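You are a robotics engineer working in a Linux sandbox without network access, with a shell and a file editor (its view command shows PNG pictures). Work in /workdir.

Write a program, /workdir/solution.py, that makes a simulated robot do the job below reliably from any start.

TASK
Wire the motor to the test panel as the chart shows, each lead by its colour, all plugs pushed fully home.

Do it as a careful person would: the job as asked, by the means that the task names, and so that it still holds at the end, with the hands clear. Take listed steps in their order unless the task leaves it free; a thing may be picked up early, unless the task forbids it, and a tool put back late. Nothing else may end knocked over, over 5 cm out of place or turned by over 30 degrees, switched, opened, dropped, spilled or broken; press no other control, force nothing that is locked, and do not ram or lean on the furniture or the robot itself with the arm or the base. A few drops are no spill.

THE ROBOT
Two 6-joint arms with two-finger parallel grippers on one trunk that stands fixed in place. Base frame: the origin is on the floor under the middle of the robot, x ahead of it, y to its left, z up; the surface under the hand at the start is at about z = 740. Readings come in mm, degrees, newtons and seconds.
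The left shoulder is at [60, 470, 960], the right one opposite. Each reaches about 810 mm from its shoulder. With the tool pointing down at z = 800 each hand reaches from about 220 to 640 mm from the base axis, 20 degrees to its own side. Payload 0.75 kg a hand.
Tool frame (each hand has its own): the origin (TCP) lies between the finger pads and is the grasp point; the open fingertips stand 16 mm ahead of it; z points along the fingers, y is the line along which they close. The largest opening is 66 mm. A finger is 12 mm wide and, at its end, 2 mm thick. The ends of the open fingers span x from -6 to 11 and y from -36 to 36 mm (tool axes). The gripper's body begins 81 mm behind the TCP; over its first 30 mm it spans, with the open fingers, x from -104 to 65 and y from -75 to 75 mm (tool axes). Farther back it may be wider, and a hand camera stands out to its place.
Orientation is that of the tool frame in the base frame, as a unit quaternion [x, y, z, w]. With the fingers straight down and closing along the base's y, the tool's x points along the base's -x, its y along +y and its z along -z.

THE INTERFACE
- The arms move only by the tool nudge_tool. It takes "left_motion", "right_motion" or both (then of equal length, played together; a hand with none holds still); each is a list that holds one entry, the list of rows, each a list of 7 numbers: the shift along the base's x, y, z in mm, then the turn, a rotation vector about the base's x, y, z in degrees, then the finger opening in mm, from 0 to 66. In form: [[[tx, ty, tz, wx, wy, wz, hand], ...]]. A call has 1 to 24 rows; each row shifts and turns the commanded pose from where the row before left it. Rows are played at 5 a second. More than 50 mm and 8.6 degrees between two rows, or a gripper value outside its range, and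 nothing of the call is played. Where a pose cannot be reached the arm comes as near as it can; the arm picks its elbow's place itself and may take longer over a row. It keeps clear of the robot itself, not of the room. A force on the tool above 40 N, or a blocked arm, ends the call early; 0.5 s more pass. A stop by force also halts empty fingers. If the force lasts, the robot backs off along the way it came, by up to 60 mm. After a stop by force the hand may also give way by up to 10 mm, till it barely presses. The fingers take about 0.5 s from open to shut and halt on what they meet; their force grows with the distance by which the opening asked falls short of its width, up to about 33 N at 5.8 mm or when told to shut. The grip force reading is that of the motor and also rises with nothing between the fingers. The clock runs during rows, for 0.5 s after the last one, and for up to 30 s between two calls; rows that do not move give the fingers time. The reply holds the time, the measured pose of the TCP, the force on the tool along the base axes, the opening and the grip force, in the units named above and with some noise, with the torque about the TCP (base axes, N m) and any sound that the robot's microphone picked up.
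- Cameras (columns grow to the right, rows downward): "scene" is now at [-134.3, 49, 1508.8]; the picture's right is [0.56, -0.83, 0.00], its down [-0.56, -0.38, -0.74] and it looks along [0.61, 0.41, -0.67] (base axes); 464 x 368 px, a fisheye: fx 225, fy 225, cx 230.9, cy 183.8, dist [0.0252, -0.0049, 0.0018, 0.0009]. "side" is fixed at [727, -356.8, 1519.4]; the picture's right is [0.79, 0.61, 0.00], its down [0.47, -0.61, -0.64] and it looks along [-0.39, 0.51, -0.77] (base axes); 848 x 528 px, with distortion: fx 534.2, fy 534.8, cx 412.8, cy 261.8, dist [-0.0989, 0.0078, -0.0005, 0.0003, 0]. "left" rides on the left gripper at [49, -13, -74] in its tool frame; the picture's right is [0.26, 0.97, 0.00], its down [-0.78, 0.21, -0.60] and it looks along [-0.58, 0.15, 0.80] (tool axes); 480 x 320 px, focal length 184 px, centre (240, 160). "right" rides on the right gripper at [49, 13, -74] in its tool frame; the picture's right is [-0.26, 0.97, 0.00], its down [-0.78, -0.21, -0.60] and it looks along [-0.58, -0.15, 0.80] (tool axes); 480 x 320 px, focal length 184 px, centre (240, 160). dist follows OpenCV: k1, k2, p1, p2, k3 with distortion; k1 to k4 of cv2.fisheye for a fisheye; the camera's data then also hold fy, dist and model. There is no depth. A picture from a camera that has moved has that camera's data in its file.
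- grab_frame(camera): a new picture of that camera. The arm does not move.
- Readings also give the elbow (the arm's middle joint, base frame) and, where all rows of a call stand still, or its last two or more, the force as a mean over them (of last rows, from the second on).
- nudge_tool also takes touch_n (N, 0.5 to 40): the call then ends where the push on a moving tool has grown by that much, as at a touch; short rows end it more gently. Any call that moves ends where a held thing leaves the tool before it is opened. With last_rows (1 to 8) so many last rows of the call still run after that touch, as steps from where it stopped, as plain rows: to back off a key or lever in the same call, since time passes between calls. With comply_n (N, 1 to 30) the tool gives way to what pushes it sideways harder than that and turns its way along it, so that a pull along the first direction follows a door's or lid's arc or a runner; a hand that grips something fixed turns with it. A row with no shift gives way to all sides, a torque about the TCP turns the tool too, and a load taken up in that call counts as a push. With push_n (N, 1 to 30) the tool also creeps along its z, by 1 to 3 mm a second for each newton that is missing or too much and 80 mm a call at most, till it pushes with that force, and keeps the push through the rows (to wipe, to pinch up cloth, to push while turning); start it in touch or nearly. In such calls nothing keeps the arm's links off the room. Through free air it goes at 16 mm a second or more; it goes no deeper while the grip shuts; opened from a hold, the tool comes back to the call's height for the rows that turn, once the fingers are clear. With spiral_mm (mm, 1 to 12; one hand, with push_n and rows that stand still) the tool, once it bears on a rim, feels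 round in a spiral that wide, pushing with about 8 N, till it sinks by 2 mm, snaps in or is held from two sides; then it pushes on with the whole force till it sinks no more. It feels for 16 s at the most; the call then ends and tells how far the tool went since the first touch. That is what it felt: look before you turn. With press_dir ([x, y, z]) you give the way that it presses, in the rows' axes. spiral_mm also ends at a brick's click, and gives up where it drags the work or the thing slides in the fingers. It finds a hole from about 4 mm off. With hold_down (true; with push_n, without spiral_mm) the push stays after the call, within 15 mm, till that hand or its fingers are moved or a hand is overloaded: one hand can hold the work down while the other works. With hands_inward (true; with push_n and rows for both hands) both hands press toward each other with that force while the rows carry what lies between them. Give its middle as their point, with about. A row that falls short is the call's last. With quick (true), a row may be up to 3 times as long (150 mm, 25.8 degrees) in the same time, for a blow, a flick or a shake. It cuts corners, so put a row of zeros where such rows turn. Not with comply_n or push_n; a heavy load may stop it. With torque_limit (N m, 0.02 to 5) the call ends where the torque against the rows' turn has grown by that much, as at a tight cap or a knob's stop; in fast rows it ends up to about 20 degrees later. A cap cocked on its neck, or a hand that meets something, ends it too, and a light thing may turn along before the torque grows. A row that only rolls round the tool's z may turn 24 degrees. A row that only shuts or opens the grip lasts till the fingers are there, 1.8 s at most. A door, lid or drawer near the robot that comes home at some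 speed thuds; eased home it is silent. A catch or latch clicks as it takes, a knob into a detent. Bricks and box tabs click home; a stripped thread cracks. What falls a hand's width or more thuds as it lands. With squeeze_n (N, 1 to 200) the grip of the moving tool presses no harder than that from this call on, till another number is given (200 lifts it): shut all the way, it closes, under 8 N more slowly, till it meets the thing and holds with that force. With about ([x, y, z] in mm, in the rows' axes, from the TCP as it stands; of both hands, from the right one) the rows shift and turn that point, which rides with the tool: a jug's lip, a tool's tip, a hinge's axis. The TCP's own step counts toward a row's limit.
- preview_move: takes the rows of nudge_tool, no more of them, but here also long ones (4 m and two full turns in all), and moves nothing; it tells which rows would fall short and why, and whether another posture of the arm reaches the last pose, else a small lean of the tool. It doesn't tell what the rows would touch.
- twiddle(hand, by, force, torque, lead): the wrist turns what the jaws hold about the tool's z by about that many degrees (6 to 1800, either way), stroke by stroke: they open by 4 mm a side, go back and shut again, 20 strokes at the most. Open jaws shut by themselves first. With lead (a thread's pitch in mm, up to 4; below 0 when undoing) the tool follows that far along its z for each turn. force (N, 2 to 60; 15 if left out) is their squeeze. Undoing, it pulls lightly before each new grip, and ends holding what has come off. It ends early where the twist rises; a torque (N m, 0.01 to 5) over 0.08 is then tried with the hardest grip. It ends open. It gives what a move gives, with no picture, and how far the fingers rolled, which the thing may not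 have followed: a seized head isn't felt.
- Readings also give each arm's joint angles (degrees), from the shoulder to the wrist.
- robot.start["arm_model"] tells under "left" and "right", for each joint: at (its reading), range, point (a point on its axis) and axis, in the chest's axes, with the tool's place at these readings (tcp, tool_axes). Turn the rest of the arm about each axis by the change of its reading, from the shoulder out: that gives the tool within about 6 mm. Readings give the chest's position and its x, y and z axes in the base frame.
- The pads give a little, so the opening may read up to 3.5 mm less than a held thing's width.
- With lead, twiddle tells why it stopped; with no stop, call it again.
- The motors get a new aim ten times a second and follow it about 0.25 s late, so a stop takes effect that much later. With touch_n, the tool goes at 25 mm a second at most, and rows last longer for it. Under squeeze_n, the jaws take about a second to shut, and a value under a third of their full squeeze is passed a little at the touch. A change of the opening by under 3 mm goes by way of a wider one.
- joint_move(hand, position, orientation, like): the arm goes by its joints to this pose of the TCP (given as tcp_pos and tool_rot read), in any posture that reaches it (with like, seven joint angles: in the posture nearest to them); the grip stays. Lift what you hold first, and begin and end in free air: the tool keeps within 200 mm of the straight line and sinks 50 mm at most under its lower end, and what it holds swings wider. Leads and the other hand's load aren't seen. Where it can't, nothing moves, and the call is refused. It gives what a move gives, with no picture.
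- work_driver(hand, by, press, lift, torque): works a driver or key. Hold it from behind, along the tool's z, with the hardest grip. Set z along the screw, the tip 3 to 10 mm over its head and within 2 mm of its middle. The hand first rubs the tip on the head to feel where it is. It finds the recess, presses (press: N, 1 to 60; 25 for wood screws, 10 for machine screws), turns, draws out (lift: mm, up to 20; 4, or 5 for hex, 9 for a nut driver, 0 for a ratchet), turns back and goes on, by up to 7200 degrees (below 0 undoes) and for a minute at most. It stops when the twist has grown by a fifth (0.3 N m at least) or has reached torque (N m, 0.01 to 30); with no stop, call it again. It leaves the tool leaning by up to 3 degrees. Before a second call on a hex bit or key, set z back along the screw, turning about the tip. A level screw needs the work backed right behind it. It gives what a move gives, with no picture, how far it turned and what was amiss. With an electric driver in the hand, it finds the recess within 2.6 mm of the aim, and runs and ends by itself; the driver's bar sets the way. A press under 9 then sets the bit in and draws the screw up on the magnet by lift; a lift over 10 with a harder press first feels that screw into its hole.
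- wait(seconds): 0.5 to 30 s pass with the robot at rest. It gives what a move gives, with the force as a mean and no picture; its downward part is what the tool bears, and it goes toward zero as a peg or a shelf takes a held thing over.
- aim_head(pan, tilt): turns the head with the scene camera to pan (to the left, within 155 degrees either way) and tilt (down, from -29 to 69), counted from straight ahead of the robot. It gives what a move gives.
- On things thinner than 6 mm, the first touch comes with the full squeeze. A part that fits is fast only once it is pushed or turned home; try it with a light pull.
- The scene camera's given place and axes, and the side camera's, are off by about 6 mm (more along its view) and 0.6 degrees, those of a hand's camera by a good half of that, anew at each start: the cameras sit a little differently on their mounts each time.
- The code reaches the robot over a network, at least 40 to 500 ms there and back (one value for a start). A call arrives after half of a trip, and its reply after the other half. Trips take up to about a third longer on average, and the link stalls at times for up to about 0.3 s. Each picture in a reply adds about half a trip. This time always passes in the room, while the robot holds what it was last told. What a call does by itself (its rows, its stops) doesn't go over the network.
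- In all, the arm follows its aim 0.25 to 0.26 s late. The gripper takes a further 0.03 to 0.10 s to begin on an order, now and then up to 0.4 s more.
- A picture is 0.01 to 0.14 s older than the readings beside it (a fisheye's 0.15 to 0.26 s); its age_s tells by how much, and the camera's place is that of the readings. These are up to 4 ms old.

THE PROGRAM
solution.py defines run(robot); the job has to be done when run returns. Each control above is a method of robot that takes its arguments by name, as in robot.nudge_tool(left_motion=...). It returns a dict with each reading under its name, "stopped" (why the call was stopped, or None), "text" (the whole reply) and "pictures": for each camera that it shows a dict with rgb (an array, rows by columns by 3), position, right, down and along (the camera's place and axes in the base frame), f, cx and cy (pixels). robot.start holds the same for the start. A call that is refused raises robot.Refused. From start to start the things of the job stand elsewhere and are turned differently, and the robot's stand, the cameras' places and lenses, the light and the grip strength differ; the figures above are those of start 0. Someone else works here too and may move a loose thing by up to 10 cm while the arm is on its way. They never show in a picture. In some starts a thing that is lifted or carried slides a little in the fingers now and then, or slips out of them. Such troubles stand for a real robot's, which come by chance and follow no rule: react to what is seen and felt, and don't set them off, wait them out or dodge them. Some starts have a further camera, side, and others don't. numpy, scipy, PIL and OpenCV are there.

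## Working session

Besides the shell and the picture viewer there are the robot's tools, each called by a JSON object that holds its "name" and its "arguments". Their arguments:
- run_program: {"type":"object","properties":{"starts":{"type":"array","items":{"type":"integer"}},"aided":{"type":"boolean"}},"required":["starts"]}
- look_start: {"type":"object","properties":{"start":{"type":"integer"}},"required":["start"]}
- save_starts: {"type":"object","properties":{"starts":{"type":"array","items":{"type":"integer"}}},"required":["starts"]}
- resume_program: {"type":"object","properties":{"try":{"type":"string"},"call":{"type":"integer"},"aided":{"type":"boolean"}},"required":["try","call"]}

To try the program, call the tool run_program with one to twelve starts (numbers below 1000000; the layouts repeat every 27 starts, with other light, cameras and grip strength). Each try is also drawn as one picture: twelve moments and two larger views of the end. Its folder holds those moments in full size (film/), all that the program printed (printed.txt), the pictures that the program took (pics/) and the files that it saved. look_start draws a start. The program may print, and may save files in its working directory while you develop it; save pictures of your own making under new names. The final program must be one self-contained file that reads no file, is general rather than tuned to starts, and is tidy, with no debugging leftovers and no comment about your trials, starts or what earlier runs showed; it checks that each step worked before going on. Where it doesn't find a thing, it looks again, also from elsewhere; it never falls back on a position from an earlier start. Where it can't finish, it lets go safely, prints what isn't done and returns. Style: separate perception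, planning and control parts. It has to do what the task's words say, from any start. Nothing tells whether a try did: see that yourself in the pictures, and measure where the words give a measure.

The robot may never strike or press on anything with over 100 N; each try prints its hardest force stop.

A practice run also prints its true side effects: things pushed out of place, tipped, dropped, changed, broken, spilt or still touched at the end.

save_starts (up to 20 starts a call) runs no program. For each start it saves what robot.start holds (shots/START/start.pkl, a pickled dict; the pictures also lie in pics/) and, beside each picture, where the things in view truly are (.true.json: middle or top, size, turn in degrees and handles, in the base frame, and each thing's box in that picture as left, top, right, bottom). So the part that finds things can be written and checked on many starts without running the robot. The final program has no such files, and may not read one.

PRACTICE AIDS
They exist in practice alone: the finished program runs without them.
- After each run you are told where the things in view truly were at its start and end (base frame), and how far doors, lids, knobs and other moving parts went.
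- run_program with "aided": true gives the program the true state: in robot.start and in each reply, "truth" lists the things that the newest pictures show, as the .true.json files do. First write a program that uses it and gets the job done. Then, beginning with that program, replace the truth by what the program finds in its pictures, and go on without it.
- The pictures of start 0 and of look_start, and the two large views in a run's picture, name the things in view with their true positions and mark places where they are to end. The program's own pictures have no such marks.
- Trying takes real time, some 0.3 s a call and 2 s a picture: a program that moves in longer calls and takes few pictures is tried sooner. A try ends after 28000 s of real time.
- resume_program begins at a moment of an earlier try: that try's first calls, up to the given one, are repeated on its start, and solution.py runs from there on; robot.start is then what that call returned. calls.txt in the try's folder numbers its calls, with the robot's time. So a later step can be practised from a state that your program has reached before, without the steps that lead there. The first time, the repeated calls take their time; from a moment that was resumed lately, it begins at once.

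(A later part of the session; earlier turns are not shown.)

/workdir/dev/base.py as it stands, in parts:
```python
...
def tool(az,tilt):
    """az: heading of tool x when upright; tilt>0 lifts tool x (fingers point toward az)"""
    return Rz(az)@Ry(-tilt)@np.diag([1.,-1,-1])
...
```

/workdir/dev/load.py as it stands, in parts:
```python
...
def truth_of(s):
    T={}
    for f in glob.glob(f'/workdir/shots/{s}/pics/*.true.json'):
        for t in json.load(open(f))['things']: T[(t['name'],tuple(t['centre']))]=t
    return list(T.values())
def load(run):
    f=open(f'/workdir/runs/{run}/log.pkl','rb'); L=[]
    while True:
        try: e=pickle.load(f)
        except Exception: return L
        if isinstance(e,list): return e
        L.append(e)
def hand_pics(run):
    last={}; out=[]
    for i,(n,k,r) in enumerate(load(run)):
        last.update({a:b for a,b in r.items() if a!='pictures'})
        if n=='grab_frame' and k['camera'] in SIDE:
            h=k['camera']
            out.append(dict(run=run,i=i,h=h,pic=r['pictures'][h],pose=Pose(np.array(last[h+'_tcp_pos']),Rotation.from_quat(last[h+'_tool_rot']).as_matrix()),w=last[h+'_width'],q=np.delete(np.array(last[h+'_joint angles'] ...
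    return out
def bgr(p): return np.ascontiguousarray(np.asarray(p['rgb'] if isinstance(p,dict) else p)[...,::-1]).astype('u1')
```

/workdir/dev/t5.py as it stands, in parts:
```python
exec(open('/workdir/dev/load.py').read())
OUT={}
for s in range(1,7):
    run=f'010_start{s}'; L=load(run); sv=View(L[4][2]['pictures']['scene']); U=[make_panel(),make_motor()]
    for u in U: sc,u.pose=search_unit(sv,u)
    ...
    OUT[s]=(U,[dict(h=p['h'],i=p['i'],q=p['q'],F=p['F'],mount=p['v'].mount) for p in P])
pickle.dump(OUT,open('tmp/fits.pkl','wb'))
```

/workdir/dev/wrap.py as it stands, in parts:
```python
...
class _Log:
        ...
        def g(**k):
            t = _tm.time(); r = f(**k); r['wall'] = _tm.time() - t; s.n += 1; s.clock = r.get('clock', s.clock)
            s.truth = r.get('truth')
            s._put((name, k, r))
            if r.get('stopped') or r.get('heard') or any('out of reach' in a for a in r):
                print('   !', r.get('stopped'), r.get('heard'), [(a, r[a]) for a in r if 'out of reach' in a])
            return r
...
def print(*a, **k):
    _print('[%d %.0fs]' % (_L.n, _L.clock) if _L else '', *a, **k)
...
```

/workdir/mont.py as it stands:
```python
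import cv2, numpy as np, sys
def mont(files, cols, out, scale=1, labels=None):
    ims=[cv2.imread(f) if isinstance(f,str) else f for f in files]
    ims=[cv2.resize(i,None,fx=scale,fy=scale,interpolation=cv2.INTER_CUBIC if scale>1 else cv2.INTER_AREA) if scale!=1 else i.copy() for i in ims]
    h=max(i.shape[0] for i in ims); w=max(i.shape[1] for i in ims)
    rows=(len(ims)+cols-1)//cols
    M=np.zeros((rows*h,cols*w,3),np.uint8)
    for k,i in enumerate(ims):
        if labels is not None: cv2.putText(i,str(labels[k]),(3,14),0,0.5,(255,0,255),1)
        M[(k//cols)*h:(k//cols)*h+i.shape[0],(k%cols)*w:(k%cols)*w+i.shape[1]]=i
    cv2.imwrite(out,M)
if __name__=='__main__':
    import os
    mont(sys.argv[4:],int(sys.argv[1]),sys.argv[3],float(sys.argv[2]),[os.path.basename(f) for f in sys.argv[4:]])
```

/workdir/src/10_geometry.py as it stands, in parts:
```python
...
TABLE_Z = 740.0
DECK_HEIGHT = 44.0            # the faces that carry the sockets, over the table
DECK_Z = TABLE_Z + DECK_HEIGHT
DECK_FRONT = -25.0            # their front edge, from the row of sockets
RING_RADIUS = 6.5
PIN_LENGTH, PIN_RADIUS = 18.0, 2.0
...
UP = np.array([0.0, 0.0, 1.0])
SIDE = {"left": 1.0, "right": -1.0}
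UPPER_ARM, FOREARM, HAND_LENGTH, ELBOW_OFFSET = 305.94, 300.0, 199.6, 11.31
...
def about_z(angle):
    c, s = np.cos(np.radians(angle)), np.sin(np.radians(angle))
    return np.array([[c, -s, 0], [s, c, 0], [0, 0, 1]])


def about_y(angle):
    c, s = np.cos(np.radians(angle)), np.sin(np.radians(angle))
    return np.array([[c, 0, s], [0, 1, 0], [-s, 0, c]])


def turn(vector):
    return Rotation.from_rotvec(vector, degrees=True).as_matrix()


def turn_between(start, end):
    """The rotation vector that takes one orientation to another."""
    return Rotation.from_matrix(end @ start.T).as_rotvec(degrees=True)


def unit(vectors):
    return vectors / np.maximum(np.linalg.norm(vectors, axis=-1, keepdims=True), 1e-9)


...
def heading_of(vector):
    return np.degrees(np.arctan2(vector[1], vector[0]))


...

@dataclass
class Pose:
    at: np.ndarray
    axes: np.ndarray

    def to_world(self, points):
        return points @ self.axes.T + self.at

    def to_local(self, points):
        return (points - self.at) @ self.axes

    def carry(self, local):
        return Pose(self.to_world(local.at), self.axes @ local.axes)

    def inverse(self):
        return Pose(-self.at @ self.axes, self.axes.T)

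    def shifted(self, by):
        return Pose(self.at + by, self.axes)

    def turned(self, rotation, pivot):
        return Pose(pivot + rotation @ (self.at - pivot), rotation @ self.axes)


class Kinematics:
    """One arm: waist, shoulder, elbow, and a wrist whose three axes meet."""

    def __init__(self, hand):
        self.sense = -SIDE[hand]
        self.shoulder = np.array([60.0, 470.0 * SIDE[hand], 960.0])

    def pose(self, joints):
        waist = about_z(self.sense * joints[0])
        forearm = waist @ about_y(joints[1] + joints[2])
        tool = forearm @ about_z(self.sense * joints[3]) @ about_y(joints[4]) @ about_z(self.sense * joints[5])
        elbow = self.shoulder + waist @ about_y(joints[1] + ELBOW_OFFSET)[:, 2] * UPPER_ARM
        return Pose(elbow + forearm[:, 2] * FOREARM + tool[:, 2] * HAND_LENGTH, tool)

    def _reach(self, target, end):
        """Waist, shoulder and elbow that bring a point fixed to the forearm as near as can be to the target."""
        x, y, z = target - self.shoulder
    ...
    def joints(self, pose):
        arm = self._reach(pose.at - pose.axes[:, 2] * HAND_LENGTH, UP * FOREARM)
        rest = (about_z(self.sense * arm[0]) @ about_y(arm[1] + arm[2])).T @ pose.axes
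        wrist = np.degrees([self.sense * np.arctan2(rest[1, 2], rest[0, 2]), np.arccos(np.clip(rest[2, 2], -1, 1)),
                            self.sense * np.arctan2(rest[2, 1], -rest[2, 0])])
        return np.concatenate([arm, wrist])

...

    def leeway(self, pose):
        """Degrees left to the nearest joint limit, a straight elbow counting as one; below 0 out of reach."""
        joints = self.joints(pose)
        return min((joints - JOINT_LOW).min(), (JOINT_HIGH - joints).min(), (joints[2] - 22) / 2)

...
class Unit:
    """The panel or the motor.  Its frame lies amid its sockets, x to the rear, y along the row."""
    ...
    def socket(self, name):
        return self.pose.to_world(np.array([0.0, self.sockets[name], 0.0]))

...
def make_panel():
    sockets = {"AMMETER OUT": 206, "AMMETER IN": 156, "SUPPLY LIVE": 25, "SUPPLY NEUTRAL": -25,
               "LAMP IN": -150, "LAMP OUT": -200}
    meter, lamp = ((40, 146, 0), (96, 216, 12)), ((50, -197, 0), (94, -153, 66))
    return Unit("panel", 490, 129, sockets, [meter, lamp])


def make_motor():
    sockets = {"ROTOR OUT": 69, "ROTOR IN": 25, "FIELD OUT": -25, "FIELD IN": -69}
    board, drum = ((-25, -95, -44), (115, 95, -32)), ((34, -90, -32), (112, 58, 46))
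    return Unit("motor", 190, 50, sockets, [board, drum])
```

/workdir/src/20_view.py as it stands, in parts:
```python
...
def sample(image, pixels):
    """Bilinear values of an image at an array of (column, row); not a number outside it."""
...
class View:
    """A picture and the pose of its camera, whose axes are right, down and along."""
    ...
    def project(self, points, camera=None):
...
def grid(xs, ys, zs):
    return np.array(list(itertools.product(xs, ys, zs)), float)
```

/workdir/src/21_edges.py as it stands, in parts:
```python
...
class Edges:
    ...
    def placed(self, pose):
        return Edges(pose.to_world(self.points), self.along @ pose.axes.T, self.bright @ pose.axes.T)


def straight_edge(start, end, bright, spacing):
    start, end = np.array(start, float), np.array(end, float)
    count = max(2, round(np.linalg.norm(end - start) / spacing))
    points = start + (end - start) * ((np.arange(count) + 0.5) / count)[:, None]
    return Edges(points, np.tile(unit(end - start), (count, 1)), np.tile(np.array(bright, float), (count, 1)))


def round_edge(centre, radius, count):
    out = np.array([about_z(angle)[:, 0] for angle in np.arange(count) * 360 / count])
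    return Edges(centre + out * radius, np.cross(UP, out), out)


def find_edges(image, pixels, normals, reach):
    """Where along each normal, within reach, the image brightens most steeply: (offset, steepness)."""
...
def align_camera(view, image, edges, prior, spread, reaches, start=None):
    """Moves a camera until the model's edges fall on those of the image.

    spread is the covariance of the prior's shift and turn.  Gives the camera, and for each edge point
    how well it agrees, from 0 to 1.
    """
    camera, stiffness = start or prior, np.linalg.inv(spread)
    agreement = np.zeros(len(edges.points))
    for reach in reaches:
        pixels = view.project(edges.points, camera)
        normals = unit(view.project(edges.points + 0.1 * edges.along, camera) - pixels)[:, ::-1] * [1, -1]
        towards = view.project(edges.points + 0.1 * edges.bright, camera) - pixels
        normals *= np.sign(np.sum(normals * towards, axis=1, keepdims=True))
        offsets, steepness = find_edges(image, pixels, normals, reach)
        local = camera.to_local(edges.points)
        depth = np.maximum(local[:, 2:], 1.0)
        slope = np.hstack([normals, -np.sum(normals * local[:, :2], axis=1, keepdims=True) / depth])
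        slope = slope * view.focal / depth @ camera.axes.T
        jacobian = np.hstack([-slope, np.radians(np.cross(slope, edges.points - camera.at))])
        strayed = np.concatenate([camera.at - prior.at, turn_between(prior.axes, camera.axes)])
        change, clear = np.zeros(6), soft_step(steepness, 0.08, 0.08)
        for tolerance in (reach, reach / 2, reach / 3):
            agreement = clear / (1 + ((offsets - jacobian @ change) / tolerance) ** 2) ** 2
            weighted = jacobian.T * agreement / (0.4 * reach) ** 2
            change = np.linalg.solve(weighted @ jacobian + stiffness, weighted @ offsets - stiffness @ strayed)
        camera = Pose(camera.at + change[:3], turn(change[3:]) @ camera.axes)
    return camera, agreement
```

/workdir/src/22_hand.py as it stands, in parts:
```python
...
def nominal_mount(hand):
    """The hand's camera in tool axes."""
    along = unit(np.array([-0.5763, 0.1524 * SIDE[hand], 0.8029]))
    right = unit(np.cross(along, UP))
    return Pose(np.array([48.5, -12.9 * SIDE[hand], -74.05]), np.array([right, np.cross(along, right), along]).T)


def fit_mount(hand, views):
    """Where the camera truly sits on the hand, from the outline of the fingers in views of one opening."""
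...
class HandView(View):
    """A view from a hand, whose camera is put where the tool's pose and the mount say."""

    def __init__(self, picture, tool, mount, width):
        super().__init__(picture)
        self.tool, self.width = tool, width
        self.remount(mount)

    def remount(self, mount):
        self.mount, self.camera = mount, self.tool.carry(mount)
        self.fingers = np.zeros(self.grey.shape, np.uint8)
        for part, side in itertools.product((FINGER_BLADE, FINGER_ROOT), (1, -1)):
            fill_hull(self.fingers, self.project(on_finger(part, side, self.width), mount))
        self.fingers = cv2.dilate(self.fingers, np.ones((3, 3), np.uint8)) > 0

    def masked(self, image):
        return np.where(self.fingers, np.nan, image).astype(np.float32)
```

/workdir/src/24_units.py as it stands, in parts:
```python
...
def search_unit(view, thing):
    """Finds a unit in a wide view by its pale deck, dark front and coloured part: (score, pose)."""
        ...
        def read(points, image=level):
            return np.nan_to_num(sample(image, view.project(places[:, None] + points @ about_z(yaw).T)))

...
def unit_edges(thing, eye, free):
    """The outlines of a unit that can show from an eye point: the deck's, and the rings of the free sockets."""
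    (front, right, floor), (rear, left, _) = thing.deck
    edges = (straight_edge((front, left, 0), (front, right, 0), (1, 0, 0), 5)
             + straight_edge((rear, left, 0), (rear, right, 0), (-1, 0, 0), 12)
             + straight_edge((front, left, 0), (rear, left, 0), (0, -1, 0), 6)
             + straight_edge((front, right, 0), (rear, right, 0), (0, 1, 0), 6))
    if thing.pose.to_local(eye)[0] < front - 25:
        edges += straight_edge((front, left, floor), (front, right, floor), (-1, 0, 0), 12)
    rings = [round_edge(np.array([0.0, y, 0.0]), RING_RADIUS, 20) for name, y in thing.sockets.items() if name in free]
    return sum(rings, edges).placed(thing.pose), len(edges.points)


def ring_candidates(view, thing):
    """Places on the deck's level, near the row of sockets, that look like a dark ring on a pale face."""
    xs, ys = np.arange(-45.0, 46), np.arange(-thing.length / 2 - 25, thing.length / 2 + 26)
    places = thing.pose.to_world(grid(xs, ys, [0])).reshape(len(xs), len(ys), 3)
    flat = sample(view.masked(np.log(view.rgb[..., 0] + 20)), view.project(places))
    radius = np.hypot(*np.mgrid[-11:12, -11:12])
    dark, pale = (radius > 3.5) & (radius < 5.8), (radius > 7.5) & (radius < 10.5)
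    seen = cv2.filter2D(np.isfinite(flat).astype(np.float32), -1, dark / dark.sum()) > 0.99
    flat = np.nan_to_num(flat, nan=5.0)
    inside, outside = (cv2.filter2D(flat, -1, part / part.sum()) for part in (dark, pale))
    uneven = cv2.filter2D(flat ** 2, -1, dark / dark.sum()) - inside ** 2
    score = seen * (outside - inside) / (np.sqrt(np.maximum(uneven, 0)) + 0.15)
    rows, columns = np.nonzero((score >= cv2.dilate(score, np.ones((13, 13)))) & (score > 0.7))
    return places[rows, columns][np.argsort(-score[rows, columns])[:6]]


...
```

View /workdir/tmp/u6.png

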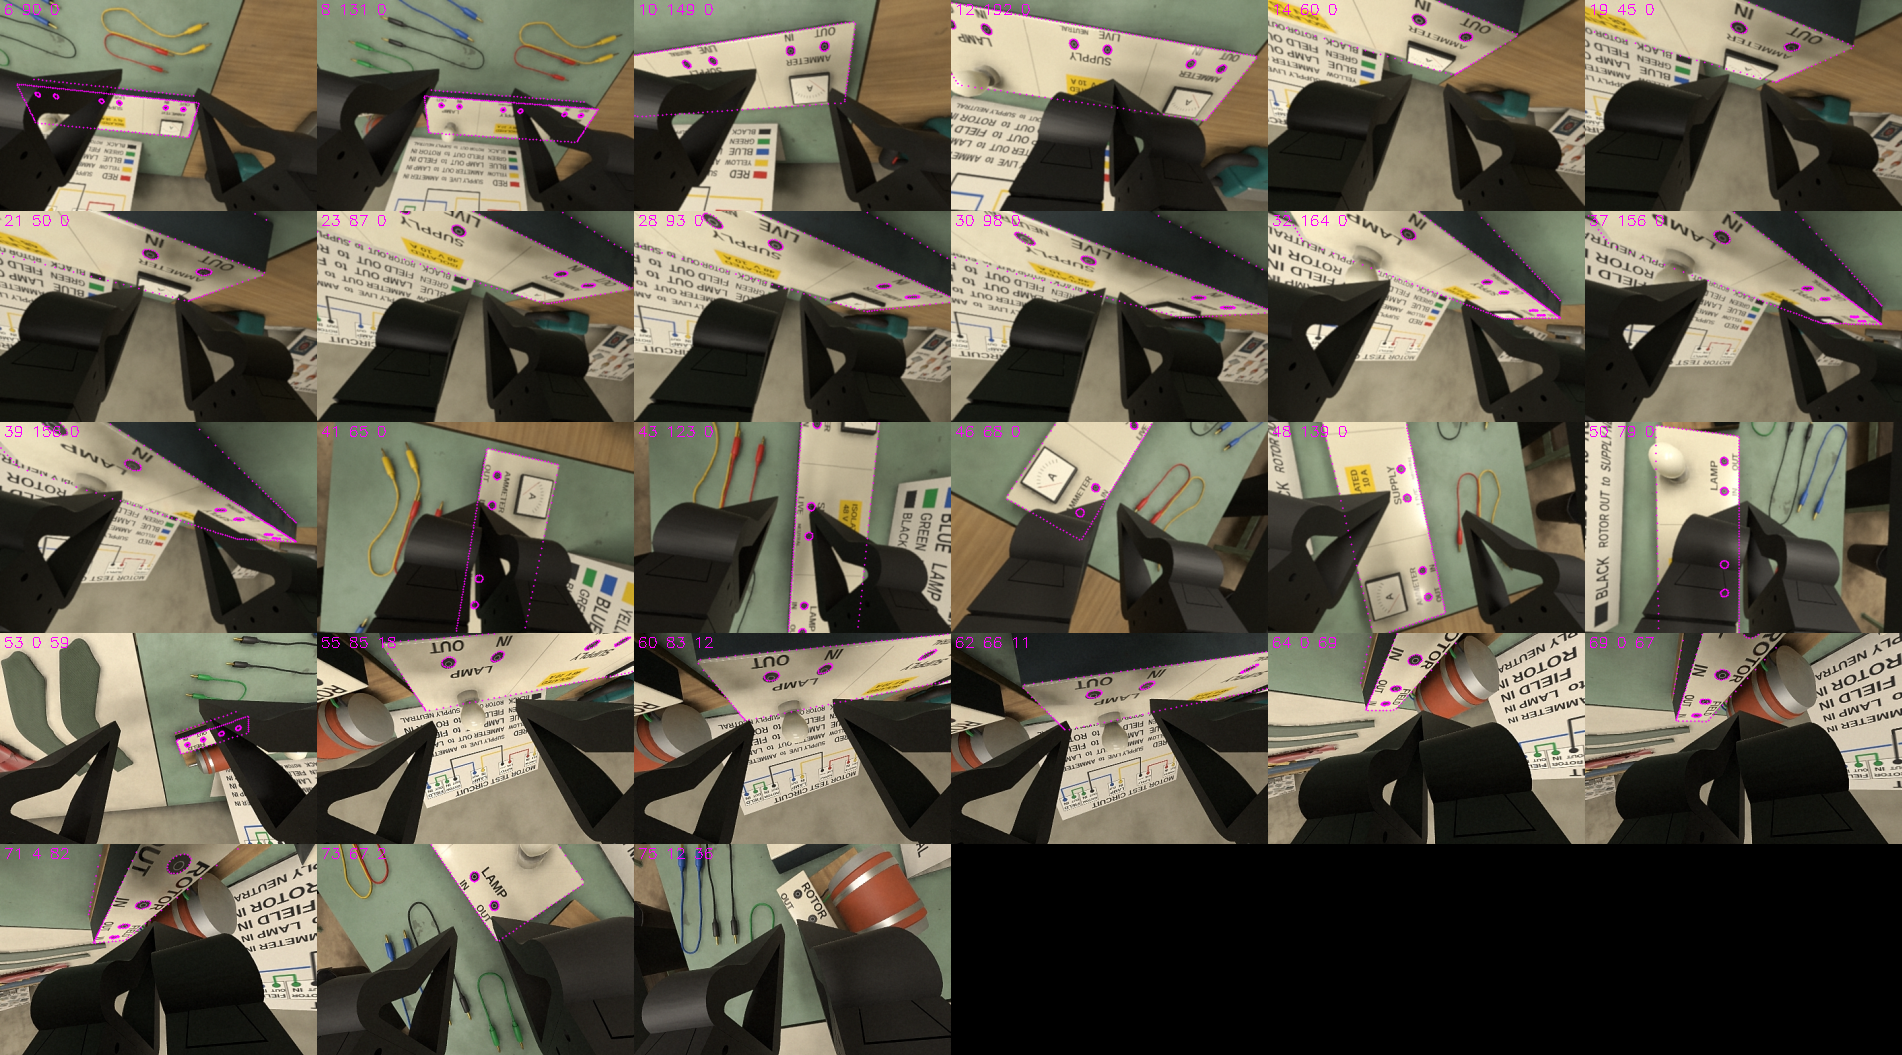

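```bash
cd /workdir; cat > dev/t6.py <<'E'
exec(open('/workdir/dev/load.py').read())
OUT=pickle.load(open('tmp/fits.pkl','rb'))
names='PL Pf Pr PH s0 s1 s2 s3 s4 s5 ML Mf Mr MH m0 m1 m2 m3 r rz bias Mbf Mbz'.split()
g0=np.array([490,-25,104,44,206,156,25,-25,-150,-200,190,-25,25,44,69,25,-25,-69,6.5,0,0,-25,12.])
def model(g,k,foot):
    G=dict(zip(names,g)); L,f,r,H=g[0:4] if k==0 else g[10:14]; S=g[4:10] if k==0 else g[14:18]; L=L/2; z=H-44
    def se(a,b,br,n): return straight_edge(a,b,br,np.linalg.norm(np.subtract(a,b))/n)
    E=se((f,L,z),(f,-L,z),(1,0,0),(98,38)[k])+se((r,L,z),(r,-L,z),(-1,0,0),(40,16)[k])+se((f,L,z),(r,L,z),(0,-1,0),(20,8)[k])+se((f,-L,z),(r,-L,z),(0,1,0),(20,8)[k])
    if foot and k==0: E+=se((f,L,-44),(f,-L,-44),(-1,0,0),40)
    for s in S: E+=round_edge(np.array([0,s,z+G['rz']]),G['r'],20)
    return E
D=[]
for s,(U,R) in OUT.items():
    for p,o in zip(hand_pics(f'010_start{s}'),R):
        v=HandView(p['pic'],p['pose'],o['mount'],p['w'])
        for k in(0,1):
            f=o['F'][k]
            if f.support<45: continue
            foot=U[k].pose.to_local(v.camera.at)[0]<-60
            c=f.camera; E=model(g0,k,foot).placed(U[k].pose); u=v.project(E.points,c); N=unit(v.project(E.points+.1*E.along,c)-u)[:,::-1]*[1,-1]
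            N*=np.sign(((v.project(E.points+.1*E.bright,c)-u)*N).sum(1,keepdims=True))
            off,st=find_edges(v.masked(v.rgb[...,0]),u,N,2.5); ok=(st>.1)&(np.linalg.norm(E.points-c.at,axis=1)<330)
            nr=20*(6,4)[k]; d=E.points[-nr:]-c.at; ok[-nr:]&=np.abs(d[:,2])/(d*d).sum(1)*13*184>7
            m=u+N*off[:,None]
            def res(g,x): return ((v.project(model(g,k,foot).placed(U[k].pose).points,Pose(c.at+x[:3],turn(x[3:])@c.axes))-m)*N).sum(1)[ok]+g[20]
            z=np.zeros(6); r=res(g0,z)
            D.append(dict(s=s,h=p['h'],i=p['i'],k=k,q=p['q'],F=p['F'],r=r,c=c,cam=v.camera,tool=p['pose'],U=U[k].pose,x=np.r_[c.at-v.camera.at,turn_between(v.camera.axes,c.axes)],
               Jx=np.array([(res(g0,d)-r)/.01 for d in np.eye(6)*.01]).T,Jg=np.array([(res(g0+d,z)-r)/.01 for d in np.eye(len(g0))*.01]).T))
pickle.dump((D,names,g0),open('tmp/lin.pkl','wb'))
E
time python3 dev/t6.py
cat > dev/t7.py <<'E'
exec(open('/workdir/dev/load.py').read())
D,names,g0=pickle.load(open('tmp/lin.pkl','rb')); ng=len(g0)
def axes(h,q):
    K=Kinematics(h); s=K.sense; W=about_z(s*q[0]); F=W@about_y(q[1]+q[2]); F2=F@about_z(s*q[3]); T=K.pose(q)
    e=K.shoulder+W@about_y(q[1]+ELBOW_OFFSET)[:,2]*UPPER_ARM; w=e+F[:,2]*FOREARM
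    P=np.array([K.shoulder,K.shoulder,e,w,w,w]); A=np.array([s*UP,W[:,1],W[:,1],s*F[:,2],F2[:,1],s*T.axes[:,2]])
    masses=[(0.8,K.shoulder*.3+e*.7,1),(0.75,e*.4+w*.6,2),(0.9,T.to_world(np.array([-10,0,-115.])),5)]
    tau=np.array([sum(m*9.81*A[j]@np.cross(c-P[j],-UP) for m,c,l in masses if l>=j) for j in range(6)])/1000
    return P,A,tau
def solve(so,sg,sres):
    idx={};n=ng+6
    for d in D:
        for key,m in (((d['s'],d['k']),3),((d['s'],d['h']),12)):
            if key not in idx: idx[key]=n; n+=m
    pr=np.zeros(n); pr[:ng]=1/3**2; pr[ng:ng+6]=1/3**2
    for key,i in idx.items():
        if key[1] in(0,1): pr[i:i+3]=1/np.array([15,15,2.])**2
        else: pr[i:i+6]=1/so**2; pr[i+6:i+12]=1/(sg*np.array([1e-3,.1,.15,.5,.5,.5]))**2
    z=np.zeros(n)
    for d in D:
        P,A,tau=axes(d['h'],d['q']); J=np.vstack([np.radians(np.cross(A,d['cam'].at-P)).T,A.T]); B=np.zeros((6,n))
        i=idx[d['s'],d['h']]; B[:,i:i+6]=J; B[:,i+6:i+12]=J*tau; B[:,ng:ng+6]=J*tau
        i=idx[d['s'],d['k']]; B[0,i]=B[1,i+1]=-1; B[:3,i+2]=-np.radians(np.cross(UP,d['cam'].at-d['U'].at)); B[5,i+2]=-1
        d['B']=B; d['J']=J; d['C']=J@np.diag(np.array(sres)**2)@J.T+np.diag([.5,.5,.5,.1,.1,.1])**2; d['w']=1/(1+(d['r']/.7)**2)/.5**2; d['tau']=tau
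    for it in range(4):
        H=np.diag(pr); b=np.zeros(n)
        for d in D:
            A=d['Jx']@d['B']; A[:,:ng]+=d['Jg']; y=d['Jx']@d['x']-d['r']; JW=d['Jx'].T*d['w']; S=np.linalg.inv(JW@d['Jx']+np.linalg.inv(d['C']))
            W=np.diag(d['w'])-JW.T@S@JW; H+=A.T@W@A; b+=A.T@W@y; d['t']=(A,y,S@JW)
        z=np.linalg.solve(H,b)
        for d in D:
            A,y,K=d['t']; d['e']=K@(y-A@z); d['rr']=y-A@z-d['Jx']@d['e']; d['w']=1/(1+(d['rr']/.4)**2)/.4**2
    return z,idx
z,idx=solve(1,1,[.2,.2,.2,.5,.5,.5])
print(dict(zip(names,(g0+z[:ng]).round(2).tolist()))); print('gain',z[ng:ng+6])
for k,i in idx.items(): print(k,z[i:i+(3 if k[1] in(0,1) else 12)])
E=np.array([d['e'] for d in D]); X=np.array([d['x'] for d in D]); print('raw',X.std(0),'res',E.std(0),np.abs(E).max(0)); print(np.median(np.abs(np.concatenate([d['rr'] for d in D]))))
print('joint res',np.array([np.linalg.lstsq(d['J'],d['e'],rcond=None)[0] for d in D]).std(0))
for d in D:
    if d['s']==4: print(d['i'],d['h'][0],d['k'],d['tau'],d['x'],d['e'])
E
time python3 dev/t7.py
```

```text
{'PL': 490.94, 'Pf': -24.73, 'Pr': 104.48, 'PH': 43.14, 's0': 206.19, 's1': 156.16, 's2': 25.16, 's3': -24.97, 's4': -150.72, 's5': -200.86, 'ML': 189.78, 'Mf': -24.64, 'Mr': 24.58, 'MH': 42.76, 'm0': 68.97, 'm1': 24.97, 'm2': -25.08, 'm3': -69.2, 'r': 6.76, 'rz': 1.0, 'bias': -0.17, 'Mbf': -25.0, 'Mbz': 12.0}
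gain [ 0.   -0.    0.18  0.88  0.31  0.22]
(1, 0) [0.   7.69 0.07]
(1, 'left') [-0.04 -0.43  0.18  0.   -0.77  1.74  0.   -0.02  0.02  0.25  0.02  0.  ]
(1, 1) [-0.55  5.89  0.82]
(1, 'right') [ 0.94 -0.11 -0.01 -1.16 -0.92 -0.85  0.   -0.   -0.06 -0.24  0.17  0.  ]
(2, 0) [-1.41 -8.39  0.4 ]
(2, 'left') [-0.69 -0.2  -0.32  0.54  0.13 -7.06  0.    0.02 -0.04 -0.13 -0.16 -0.  ]
(2, 1) [-3.31 -2.02 -1.17]
(2, 'right') [-1.41  0.38 -0.84  4.22  0.06 -1.38  0.   -0.04 -0.04 -0.07  0.07 -0.  ]
(3, 0) [ 0.34 14.26  0.08]
(3, 'left') [ 0.55 -0.4  -0.6  -2.78 -0.27 -0.88  0.    0.07 -0.05 -0.03  0.03 -0.  ]
(3, 1) [-0.31 17.71  0.81]
(3, 'right') [ 1.53 -0.38 -0.05 -2.2  -0.97 -3.61  0.    0.02 -0.01 -0.19 -0.12  0.  ]
(4, 0) [11.81 -0.03  0.25]
(4, 'left') [-0.33 -0.21 -0.44 -0.21  0.53 -0.85  0.    0.05 -0.09 -0.18 -0.23  0.  ]
(4, 1) [ 7.64 -3.56  0.48]
(4, 'right') [ 1.08 -0.63  0.   -1.26 -2.05 -0.52  0.    0.04  0.01  0.02  0.13  0.  ]
(5, 0) [-6.83  8.2  -0.19]
(5, 'left') [-0.53  0.51 -0.75  0.67  0.3   2.51  0.   -0.05 -0.01  0.05  0.04  0.  ]
(5, 1) [-5.06  8.74  0.89]
(5, 'right') [ 0.9  -0.15 -0.32 -0.73 -2.55 -0.66  0.    0.01 -0.02  0.09 -0.04  0.  ]
(6, 0) [ 6.99 -2.86  0.12]
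(6, 'left') [-1.72 -0.22 -0.32  3.19  0.52 -1.51  0.   -0.08  0.28  0.37  0.16  0.  ]
(6, 1) [ 3.35 -8.39  0.15]
(6, 'right') [ 0.27 -0.15  0.18  0.67 -0.31  3.06  0.   -0.02 -0.    0.08 -0.04  0.  ]
raw [9.06 9.81 3.   1.68 1.89 2.66] res [0.9  0.86 0.98 0.24 0.26 0.25] [4.9  5.03 6.01 0.63 0.77 1.01]
0.13380262895761408
joint res [0.14 0.15 0.19 0.4  0.29 0.44]
6 l 0 [ 0.    6.09  3.93 -0.01  0.03  0.  ] [-9.52  0.71  0.01  0.22  0.54 -0.93] [0. 0. 0. 0. 0. 0.]
8 l 0 [0.   8.63 3.99 0.01 0.02 0.  ] [-8.64  3.85  3.56  0.15  0.99 -0.98] [-0.24 -0.02 -0.09  0.03  0.1  -0.04]
10 l 0 [0.   9.53 4.03 0.04 0.08 0.  ] [-11.1    4.55  -0.35   0.06   0.48  -1.01] [-0.12  0.17  0.96 -0.29 -0.02 -0.18]
21 l 0 [ 0.    8.37  3.64  0.26 -0.09  0.  ] [-10.22   4.81  -2.89   1.13  -0.83  -0.22] [-0.99 -0.63 -0.77  0.11 -0.01  0.51]
26 l 0 [ 0.    8.57  3.59  0.26 -0.1   0.  ] [-8.03  5.59 -1.47  1.09 -0.42 -0.3 ] [ 0.51  0.82 -0.62  0.19 -0.05 -0.15]
28 l 0 [ 0.    8.62  3.5   0.25 -0.15  0.  ] [-6.9   5.29 -2.16  1.09 -0.54 -0.21] [ 0.87  1.08 -0.92  0.11 -0.07 -0.13]
30 l 0 [ 0.   10.48  4.31  0.34  0.29  0.  ] [-8.46  6.25 -3.26  0.86 -0.3  -0.67] [ 0.58 -0.02 -0.02  0.02 -0.15 -0.31]
30 l 1 [ 0.   10.48  4.31  0.34  0.29  0.  ] [-4.71  7.87 -7.68  1.2  -2.16 -0.66] [-0.24  0.08 -0.96  0.03  0.08  0.02]
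35 l 0 [ 0.   10.59  4.32  0.33  0.3  -0.  ] [-9.09  6.28 -1.79  1.11 -0.   -0.43] [ 0.42 -0.03  0.84  0.16  0.04 -0.16]
37 l 0 [ 0.   10.61  4.28  0.33  0.28 -0.  ] [-7.98  6.44 -2.88  0.91 -0.4  -0.63] [ 1.56 -0.27 -0.51 -0.07 -0.36 -0.33]
39 l 0 [ 0.    9.61  3.78  0.31 -0.15  0.  ] [-9.96  2.37 -0.52  0.74  1.24 -0.32] [-0.57  0.04  0.35  0.13  0.25  0.02]
42 l 0 [ 0.    6.92  3.61 -0.21  0.1   0.  ] [-13.79   3.23  -1.91  -0.06  -0.54  -0.91] [-0.46  0.38  0.56 -0.19  0.11  0.23]
44 l 0 [ 0.    8.05  3.83 -0.2   0.17  0.  ] [-11.5    0.9   -0.32   0.77   0.1   -0.84] [-0.44 -0.43  0.86 -0.06  0.09  0.15]
46 l 0 [ 0.   10.28  4.23 -0.2   0.24  0.  ] [-9.25  3.05 -0.06  0.72  0.67 -0.79] [-1.04 -1.14  1.29 -0.1   0.01 -0.02]
49 r 1 [0.   7.08 3.96 0.   0.02 0.  ] [ 2.62 11.46  3.27 -0.21 -0.13  1.25] [ 0.53  0.77  0.48  0.34 -0.35  0.04]
51 r 0 [0.   9.78 4.06 0.02 0.09 0.  ] [-16.     6.65  -3.8   -0.48  -2.54   1.17] [ 0.34 -1.04  0.57 -0.13 -0.11 -0.21]
51 r 1 [0.   9.78 4.06 0.02 0.09 0.  ] [-13.65  10.2   -4.02  -0.42  -3.26   1.12] [-0.06 -0.15 -0.53 -0.06  0.07 -0.04]
53 r 1 [ 0.    9.26  3.78  0.48 -0.09  0.  ] [-15.18  14.52  -0.13   0.46   0.24   3.13] [-0.41  0.54 -1.63  0.17  0.14  0.16]
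58 r 0 [ 0.    9.51  3.79  0.48 -0.07 -0.  ] [-20.79  11.98  -1.99  -0.98  -1.1    2.93] [-0.19  0.61  0.01 -0.39 -0.42 -0.12]
58 r 1 [ 0.    9.51  3.79  0.48 -0.07 -0.  ] [-13.49  10.66  -5.29  -0.18  -1.88   2.63] [-0.64 -0.24 -0.66 -0.12 -0.02  0.16]
60 r 0 [ 0.    9.54  3.74  0.47 -0.09 -0.  ] [-15.72  18.36   1.55  -2.02   1.75   0.03] [-0.26  0.73  2.21  0.03  0.37 -0.09]
60 r 1 [ 0.    9.54  3.74  0.47 -0.09 -0.  ] [-14.78  14.39   0.67   0.11   0.29   3.05] [ 0.37 -0.97 -0.93 -0.08  0.01  0.09]
62 r 1 [ 0.    7.19  3.3   0.09 -0.47  0.  ] [-17.09  11.32   1.02  -1.04   2.65   3.08] [ 0.36  0.12  0.38 -0.1   0.05  0.15]
67 r 1 [ 0.    7.56  3.27  0.08 -0.48  0.  ] [-18.16  11.18   0.35  -0.97   2.7    3.14] [-0.38 -0.04  0.03 -0.09  0.11  0.13]
69 r 1 [ 0.    7.62  3.14  0.08 -0.52  0.  ] [-18.21  10.81   0.52  -1.14   2.85   2.94] [-0.16 -0.13  0.3  -0.09  0.18  0.12]
72 r 0 [ 0.    8.26  3.89 -0.18  0.2   0.  ] [-17.99   8.31   1.51  -1.31  -2.64   0.56] [ 0.64 -0.6   1.59  0.02 -0.38 -0.33]
74 r 1 [ 0.    9.46  3.81 -0.32 -0.12  0.  ] [-5.21 10.34 -5.7  -1.34 -0.08  0.32] [-0.43 -0.87 -1.39 -0.08  0.38  0.08]
77 r 1 [ 0.    9.44  3.8   0.32 -0.12  0.  ] [-8.6  13.21  0.79  0.36 -0.86  2.07] [-1.06  0.8  -0.36 -0.19  0.05 -0.2 ]
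real	0m7.727s
user	0m7.608s
sys	0m0.117s

real	0m0.974s
user	0m1.477s
sys	0m0.104s
```

```bash
cd /workdir; python3 - <<'E'
p='/workdir/src/10_geometry.py'; s=open(p).read()
s=s.replace('DECK_HEIGHT = 44.0 ','DECK_HEIGHT = 43.0 ').replace('DECK_FRONT = -25.0 ','DECK_FRONT = -24.7 ').replace('RING_RADIUS = 6.5','RING_RADIUS, RING_HEIGHT = 6.6, 1.0')
s=s.replace('self.sockets[name], 0.0]))','self.sockets[name], RING_HEIGHT]))')
s=s.replace('"AMMETER OUT": 206, "AMMETER IN": 156,','"AMMETER OUT": 206.1, "AMMETER IN": 156.1,').replace('"LAMP IN": -150, "LAMP OUT": -200','"LAMP IN": -150.8, "LAMP OUT": -200.8')
s=s.replace('Unit("panel", 490, 129,','Unit("panel", 491, 129.3,').replace('Unit("motor", 190, 50,','Unit("motor", 190, 49.4,')
s=s.replace('''    def leeway(self''','''    def with_offsets(self, pose, offsets):
        return self.pose(self.joints(pose) + offsets)

    def leeway(self''')
s=s.replace('''    def shifted(self, by):''','''    def step_to(self, other):
        """The shift and the rotation vector, in one array, that lead to another pose."""
        return np.concatenate([other.at - self.at, turn_between(self.axes, other.axes)])

    def shifted(self, by):''')
open(p,'w').write(s)
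p='/workdir/src/21_edges.py'; s=open(p).read()
s=s.replace('''Gives the camera, and for each edge point
    how well it agrees, from 0 to 1.''','''Gives the camera, how well each edge point
    agrees, from 0 to 1, and the covariance that is left.''')
s=s.replace("np.concatenate([camera.at - prior.at, turn_between(prior.axes, camera.axes)])","prior.step_to(camera)")
s=s.replace("    agreement = np.zeros(len(edges.points))\n","")
s=s.replace("return camera, agreement","return camera, agreement, np.linalg.inv(weighted @ jacobian + stiffness)")
open(p,'w').write(s)
p='/workdir/src/24_units.py'; s=open(p).read()
s=s.replace("if thing.pose.to_local(eye)[0] < front - 25:",'if thing.name == "panel" and thing.pose.to_local(eye)[0] < front - 25:').replace("np.array([0.0, y, 0.0])","np.array([0.0, y, RING_HEIGHT])").replace("grid(xs, ys, [0])).reshape","grid(xs, ys, [RING_HEIGHT])).reshape")
a=s.index('@dataclass\nclass UnitFit')
s=s[:a]+'''@dataclass
class UnitFit:
    camera: Pose              # where the camera truly is, if the unit stands where it is thought to
    spread: np.ndarray
    rings: dict               # socket: how much of its ring shows, from 0 to 1
    support: float            # the number of edge points that agree
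    in_view: int              # and of those that might

    @property
    def good(self):
        return self.support > max(36, 0.4 * self.in_view) and max(self.rings.values(), default=1) > 0.5


def fit_unit(view, thing, free, spread):
    """Lines the model of a unit up with a hand's view of it; None where too little of it is in view."""
    edges, straight = unit_edges(thing, view.camera.at, free)
    image, names = view.masked(view.rgb[..., 0]), [name for name in thing.sockets if name in free]
    in_view = np.isfinite(sample(image, view.project(edges.points))).sum()
    if in_view < 36:
        return None
    starts = [np.zeros(3)]
    for place, name in itertools.product(ring_candidates(view, thing), names):
        by = thing.socket(name) - place
        if by @ np.linalg.solve(spread[:3, :3], by) < 36 and min(np.linalg.norm(by - old) for old in starts) > 2:
            starts.append(by)

    def merit(fit):
        strayed = view.camera.step_to(fit[0])
        return fit[1].sum() + fit[1][straight:].sum() - strayed @ np.linalg.solve(spread, strayed) / 2

    schedules = (12, 8, 5, 3, 2, 1.5, 1.5), (5, 5, 5, 3, 3, 2, 1.5, 1.5), (2.5, 2, 2, 1.5, 1.5)
    camera, agreement, left = max((align_camera(view, image, edges, view.camera, spread, reaches, view.camera.shifted(by))
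                                   for by in starts for reaches in schedules), key=merit)
    rings = dict(zip(names, agreement[straight:].reshape(-1, 20).mean(axis=1)))
    return UnitFit(camera, left, rings, agreement.sum(), in_view)


class Calibration:
    """A Kalman filter over where the units stand and how far each joint's reading is off."""

    SLOTS = {"panel": slice(0, 3), "motor": slice(3, 6), "left": slice(6, 12), "right": slice(12, 18)}
    OFFSET_SPREAD = np.array([1.0, 0.6, 0.7, 2.5, 1.5, 3.0])
    PLAY = np.array([0.2, 0.2, 0.25, 0.55, 0.4, 0.55])

    def __init__(self):
        self.offsets = {hand: np.zeros(6) for hand in SIDE}
        self.covariance = np.diag(np.concatenate([np.ones(6), self.OFFSET_SPREAD, self.OFFSET_SPREAD]) ** 2)

    def doubt(self, thing, shift, twist):
        slot = self.SLOTS[thing.name]
        self.covariance[slot, slot] += np.diag(np.square([shift, shift, twist]))

    def place(self, view):
        """Puts a view's hand and camera where they are now believed to have been."""
        view.tool = Kinematics(view.hand).with_offsets(view.reading, self.offsets[view.hand])
        view.camera = view.tool.carry(view.mount)

    def observe(self, view, thing, free):
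        """Fits a unit in a view; a good fit improves the filter and places the view exactly."""
        self.place(view)
        kinematics = Kinematics(view.hand)
        by_joint = np.array([view.camera.step_to(kinematics.with_offsets(view.tool, nudge).carry(view.mount)) * 10
                             for nudge in np.eye(6) / 10]).T
        effect = np.zeros((6, 18))
        effect[:, self.SLOTS[view.hand]] = by_joint
        effect[:, self.SLOTS[thing.name]] = -np.array(
            [*np.eye(6)[:2], [*np.radians(np.cross(UP, view.camera.at - thing.pose.at)), *UP]]).T
        spread = (effect @ self.covariance @ effect.T + by_joint * self.PLAY ** 2 @ by_joint.T
                  + np.diag(np.square([0.5, 0.5, 0.5, 0.1, 0.1, 0.1])))
        fit = fit_unit(view, thing, free, spread)
        if fit and fit.good:
            gain = self.covariance @ effect.T @ np.linalg.inv(spread)
            change = gain @ view.camera.step_to(fit.camera)
            self.covariance -= gain @ (spread - fit.spread) @ gain.T
            self.offsets[view.hand] += change[self.SLOTS[view.hand]]
            relative = thing.pose.inverse().carry(fit.camera)
            x, y, yaw = change[self.SLOTS[thing.name]]
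            thing.pose = Pose(thing.pose.at + [x, y, 0], about_z(yaw) @ thing.pose.axes)
            view.camera = thing.pose.carry(relative)
            view.tool = view.camera.carry(view.mount.inverse())
        return fit
'''
open(p,'w').write(s)
p='/workdir/src/22_hand.py'; s=open(p).read()
s=s.replace('''    def __init__(self, picture, tool, mount, width):
        super().__init__(picture)
        self.tool, self.width = tool, width
''','''    def __init__(self, picture, hand, reading, width, mount):
        super().__init__(picture)
        self.hand, self.width = hand, width
        self.tool = self.reading = reading
''')
open(p,'w').write(s)
E
cat >> dev/load.py <<'E'
def replay(run,verbose=False):
    L=load(run); sv=[View(r['pictures']['scene']) for n,k,r in L[1:] if n=='grab_frame' and k['camera']=='scene'][0]; U=[make_panel(),make_motor()]; C=Calibration()
    for u in U: sc,u.pose=search_unit(sv,u); C.doubt(u,10,1.5)
    P=hand_pics(run); free=set(U[0].sockets)|set(U[1].sockets)
    for p in P: p['v']=HandView(p['pic'],p['h'],p['pose'],p['w'],nominal_mount(p['h']))
    for h in SIDE:
        m=fit_mount(h,[p['v'] for p in P if p['h']==h and p['w']>60][:3])
        for p in P:
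            if p['h']==h: p['v'].remount(m)
    for p in P:
        v=p['v']
        for u in U:
            C.place(v); c=v.camera; f=C.observe(v,u,free)
            if f and verbose: print(p['i'],p['h'][0],u.name,'%.0f/%d'%(f.support,f.in_view),f.good,c.step_to(f.camera).round(1))
    for p in P: C.place(p['v'])
    return P,U,C,sv
E
python3 - <<'E'
exec(open('/workdir/dev/load.py').read())
for s in range(1,7):
    P,U,C,sv=replay(f'010_start{s}',s==2); print(s,C.offsets,U[0].pose.at,heading_of(U[0].pose.axes[:,0]),U[1].pose.to_world(np.array([45,0,0])))
    T=[t for t in truth_of(s) if 'plug' in t['name']]
    for h in SIDE:
        S={}
        for p in P:
            if p['h']!=h: continue
            v=p['v']; im=np.where(v.fingers[...,None],np.nan,v.rgb).astype('f4')
            for t in T:
                c=np.array(t['centre'])
                if np.linalg.norm(c-v.camera.at)>380: continue
                S.setdefault(t['name'][:3]+t['name'][3],[]).append(sample(im,v.project(c+grid([-1,1],[-1,1],[0]))))
                S.setdefault('mat',[]).append(sample(im,v.project(c+grid([-22,22],[-10,10],[-6]))))
            S.setdefault('deck',[]).append(sample(im,v.project(U[0].pose.to_world(grid([0,30],[-230,-110,-70,70,110],[0])))))
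        o=''
        for k,a in S.items():
            a=np.concatenate(a); a=a[np.isfinite(a[:,0])]
            if len(a): l=np.log(np.median(a,0)+8); o+=f' {k} {np.median(a):.0f} ({l[0]-l[1]:.2f},{l[2]-l[1]:.2f})'
        print('  ',h[0],o)
E
```

```text
1 {'left': array([ 0.31, -0.39,  0.61, -0.15, -0.58,  2.18]), 'right': array([ 0.88, -0.33,  0.74, -1.21, -1.04, -0.76])} [458.07 250.78 783.  ] 0.10146587943725145 [ 533.04 -126.26  783.  ]
   l  red  42 (1.03,-0.21) mat 112 (-0.10,-0.15) yell 95 (0.20,-1.32) deck 173 (0.06,-0.14) blue 77 (-0.38,0.50)
   r  gree 62 (-0.83,-0.61) mat 116 (-0.16,-0.12) blac 22 (-0.07,-0.11) deck 172 (0.01,-0.11) blue 41 (-0.46,0.51)
6 l panel 213/258 True [ 8.2 17.6  1.9 -1.3  1.  -7.5]
8 l panel 237/293 True [ 5.7 -2.  -0.5 -0.3 -0.3  0.2]
8 l motor 74/100 True [ 3.1  1.3 -0.6 -0.1  0.2  0.4]
10 l panel 119/144 True [-3.8  1.5 -0.2  0.3  0.3 -0.5]
12 l panel 131/163 True [-1.8 -0.1 -0.5 -0.1 -0.1 -0.3]
14 l panel 68/83 True [-4.5  0.2 -1.7  0.4  0.6 -0.4]
19 l panel 61/101 True [-1.7  0.1 -0.7  0.4  0.2 -0.2]
21 l panel 80/117 True [-0.8  0.2 -0.4  0.1  0.3 -0.1]
23 l panel 64/101 True [-2.8 -0.5  0.3  0.1  0.1 -0.5]
28 l panel 57/97 True [-1.7 -0.7  0.1 -0.   0.1 -0.4]
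30 l panel 70/127 True [-0.7 -1.1 -0.3 -0.   0.1 -0.2]
32 l panel 77/110 True [-2.2 -1.4 -0.6 -0.1 -0.1 -0.3]
37 l panel 77/133 True [-1.5 -0.9  0.  -0.1  0.2 -0.3]
39 l panel 83/144 True [-1.  -1.4  0.   0.1  0.2  0. ]
41 l panel 61/77 True [-0.2  0.2  0.4  0.3  0.1  0.1]
43 l panel 117/138 True [-0.9 -0.6 -0.   0.2 -0.   0.1]
45 l panel 63/81 True [-0.5  2.1  0.8  0.2 -0.1  0.2]
47 l panel 135/177 True [-0.4  0.6  0.6  0.2  0.   0.1]
49 l panel 94/108 True [-0.3 -0.3 -0.1  0.  -0.1 -0. ]
52 r panel 79/82 True [ 4.1  2.   3.6  3.7  2.1 -0.5]
52 r motor 93/110 True [ 3.3  0.1 -0.7  0.4 -0.   1.1]
54 r motor 117/150 True [-2.   0.3  0.1  0.2  0.   0.5]
56 r panel 50/91 False [-0.7 -2.6  1.3  0.4 -0.  -0.7]
56 r motor 30/40 False [ 0.6  0.6  0.7  0.3  0.2 -0.1]
61 r panel 53/92 True [-0.6 -2.8  1.3  0.4 -0.1 -0.7]
61 r motor 26/36 False [-0.3  0.  -0.5 -0.2  0.1  0.1]
63 r panel 53/101 True [ 1.8 -1.5  0.8  0.1 -0.  -0.5]
63 r motor 27/36 False [-0.4  0.4 -0.5 -0.1  0.1  0.2]
65 r motor 80/104 True [ 1.1  0.4 -0.4  0.1  0.2  0.2]
70 r motor 84/115 True [-0.6  0.6  0.6  0.1  0.2  0.2]
72 r motor 95/136 True [-0.7  0.9  0.5  0.3  0.2  0.3]
74 r panel 87/110 True [-1.1 -0.2 -0.9 -0.1  0.3  0.4]
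76 r panel 36/53 False [-0.9  1.1  0.1 -0.   0.   0.3]
76 r motor 116/150 True [-1.3  2.8 -0.5  0.1  0.2  0.9]
79 r motor 76/97 True [-1.2 -0.2 -0.3  0.   0.3 -0.2]
2 {'left': array([-0.69, -0.08,  0.24,  0.75,  0.16, -7.4 ]), 'right': array([-1.27, -0.09, -0.01,  4.51, -0.1 , -1.43])} [459.06 203.09 783.  ] 0.3301915938857023 [ 499.38 -174.71  783.  ]
   l  red  66 (0.98,-0.16) mat 134 (-0.07,-0.17) yell 144 (0.21,-1.25) deck 200 (0.07,-0.15) blue 90 (-0.31,0.46) gree 76 (-0.73,-0.61)
   r  gree 102 (-0.59,-0.60) mat 131 (-0.03,-0.22) blac 54 (0.08,-0.11) deck 202 (0.11,-0.19)
3 {'left': array([ 1.02,  0.1 ,  0.13, -2.46, -0.08, -0.38]), 'right': array([ 1.29, -0.02,  0.29, -1.88, -1.73, -4.88])} [610.56 103.78 783.  ] 0.3181511454255827 [ 652.41 -292.81  783.  ]
   l  red  61 (0.86,-0.16) mat 124 (-0.20,-0.11) yell 152 (0.08,-1.03) deck 183 (-0.05,-0.10) blue 72 (-0.55,0.52)
   r  gree 75 (-0.66,-0.54) mat 129 (-0.09,-0.16) blac 67 (0.04,-0.02) deck 206 (0.07,-0.13) blue 62 (-0.48,0.54)
4 {'left': array([ 0.03,  0.16,  0.03, -0.08,  0.54, -0.87]), 'right': array([ 1.12, -0.08,  0.43, -1.31, -2.03, -0.48])} [560.04 103.41 783.  ] 0.35770768227326916 [ 599.21 -244.93  783.  ]
   l  red  55 (0.91,-0.17) mat 140 (-0.14,-0.11) yell 137 (0.13,-1.01) deck 201 (-0.00,-0.11) blue 87 (-0.47,0.52) gree 56 (-0.88,-0.61)
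   r  gree 70 (-0.59,-0.50) mat 109 (-0.09,-0.16) blac 52 (0.01,-0.04) deck 179 (0.06,-0.14) blue 61 (-0.45,0.54)
5 {'left': array([-0.28,  0.02,  0.01,  0.53,  0.31,  2.99]), 'right': array([ 0.92,  0.14, -0.04, -0.79, -2.55, -0.93])} [460.91 153.14 783.  ] 0.49770614700078586 [ 523.   -197.76  783.  ]
   l  red  72 (0.97,-0.12) mat 137 (-0.10,-0.12) yell 153 (0.18,-1.19) deck 200 (0.04,-0.11) blue 83 (-0.41,0.54) blac 41 (0.00,-0.03)
   r  gree 101 (-0.47,-0.36) mat 118 (-0.14,-0.12) blac 70 (-0.03,-0.00) deck 192 (0.01,-0.11) blue 91 (-0.41,0.53)
6 {'left': array([-0.79, -0.77,  1.08,  3.11,  0.77, -0.93]), 'right': array([-0.09, -0.27,  0.82,  1.45, -0.94,  2.3 ])} [554.44 255.51 783.  ] 0.5751880509390747 [ 616.12 -109.88  783.  ]
   l  red  77 (0.15,-0.18) mat 128 (-0.09,-0.18) yell 84 (0.02,-0.25) deck 189 (0.06,-0.17) blue 94 (-0.08,-0.13) blac 108 (-0.08,-0.17)
   r  gree 69 (-0.70,-0.64) mat 134 (-0.08,-0.12) blac 35 (0.01,-0.11) deck 189 (0.06,-0.16) blue 38 (-0.36,0.29)
```

```bash
cd /workdir; python3 - <<'E'
exec(open('/workdir/dev/load.py').read())
ims=[]
def crop(run,i,x,y,w=100):
    p=[p for p in hand_pics(run) if p['i']==i][0]; return np.asarray(p['pic']['rgb'][y:y+w,x:x+w],'f4')
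C=[crop('010_start4',77,280,80,150),crop('010_start4',74,80,50,150),crop('010_start4',42,290,90,150),crop('010_start6',41,80,30,150),crop('010_start6',75,20,50,150),crop('010_start6',50,270,30,150)]
for f,x,y in (('006_start0/pics/033_left',180,70),('006_start0/pics/042_left',180,50),('009_start0/pics/084_left',150,10)): C.append(cv2.imread(f'runs/{f}.png')[y:y+150,x:x+150,::-1].astype('f4'))
R=[[],[],[],[],[],[]]
for c in C:
    r,g,b=np.log(c+8).transpose(2,0,1); u=r-g+.11; v=b-g+.14
    R[0].append(bgr(c))
    for k,e in enumerate((u/1.2,-v/1.2,-(u*.8+v*.6)/.8,np.minimum(u*3,-v*2),(np.log(140)-g)/2)): R[k+1].append(cv2.applyColorMap((np.clip(e,0,1)*255).astype('u1'),cv2.COLORMAP_TURBO))
mont(sum(R,[]),9,'tmp/a.png',1.45)
E
```

```text
(no output)
```

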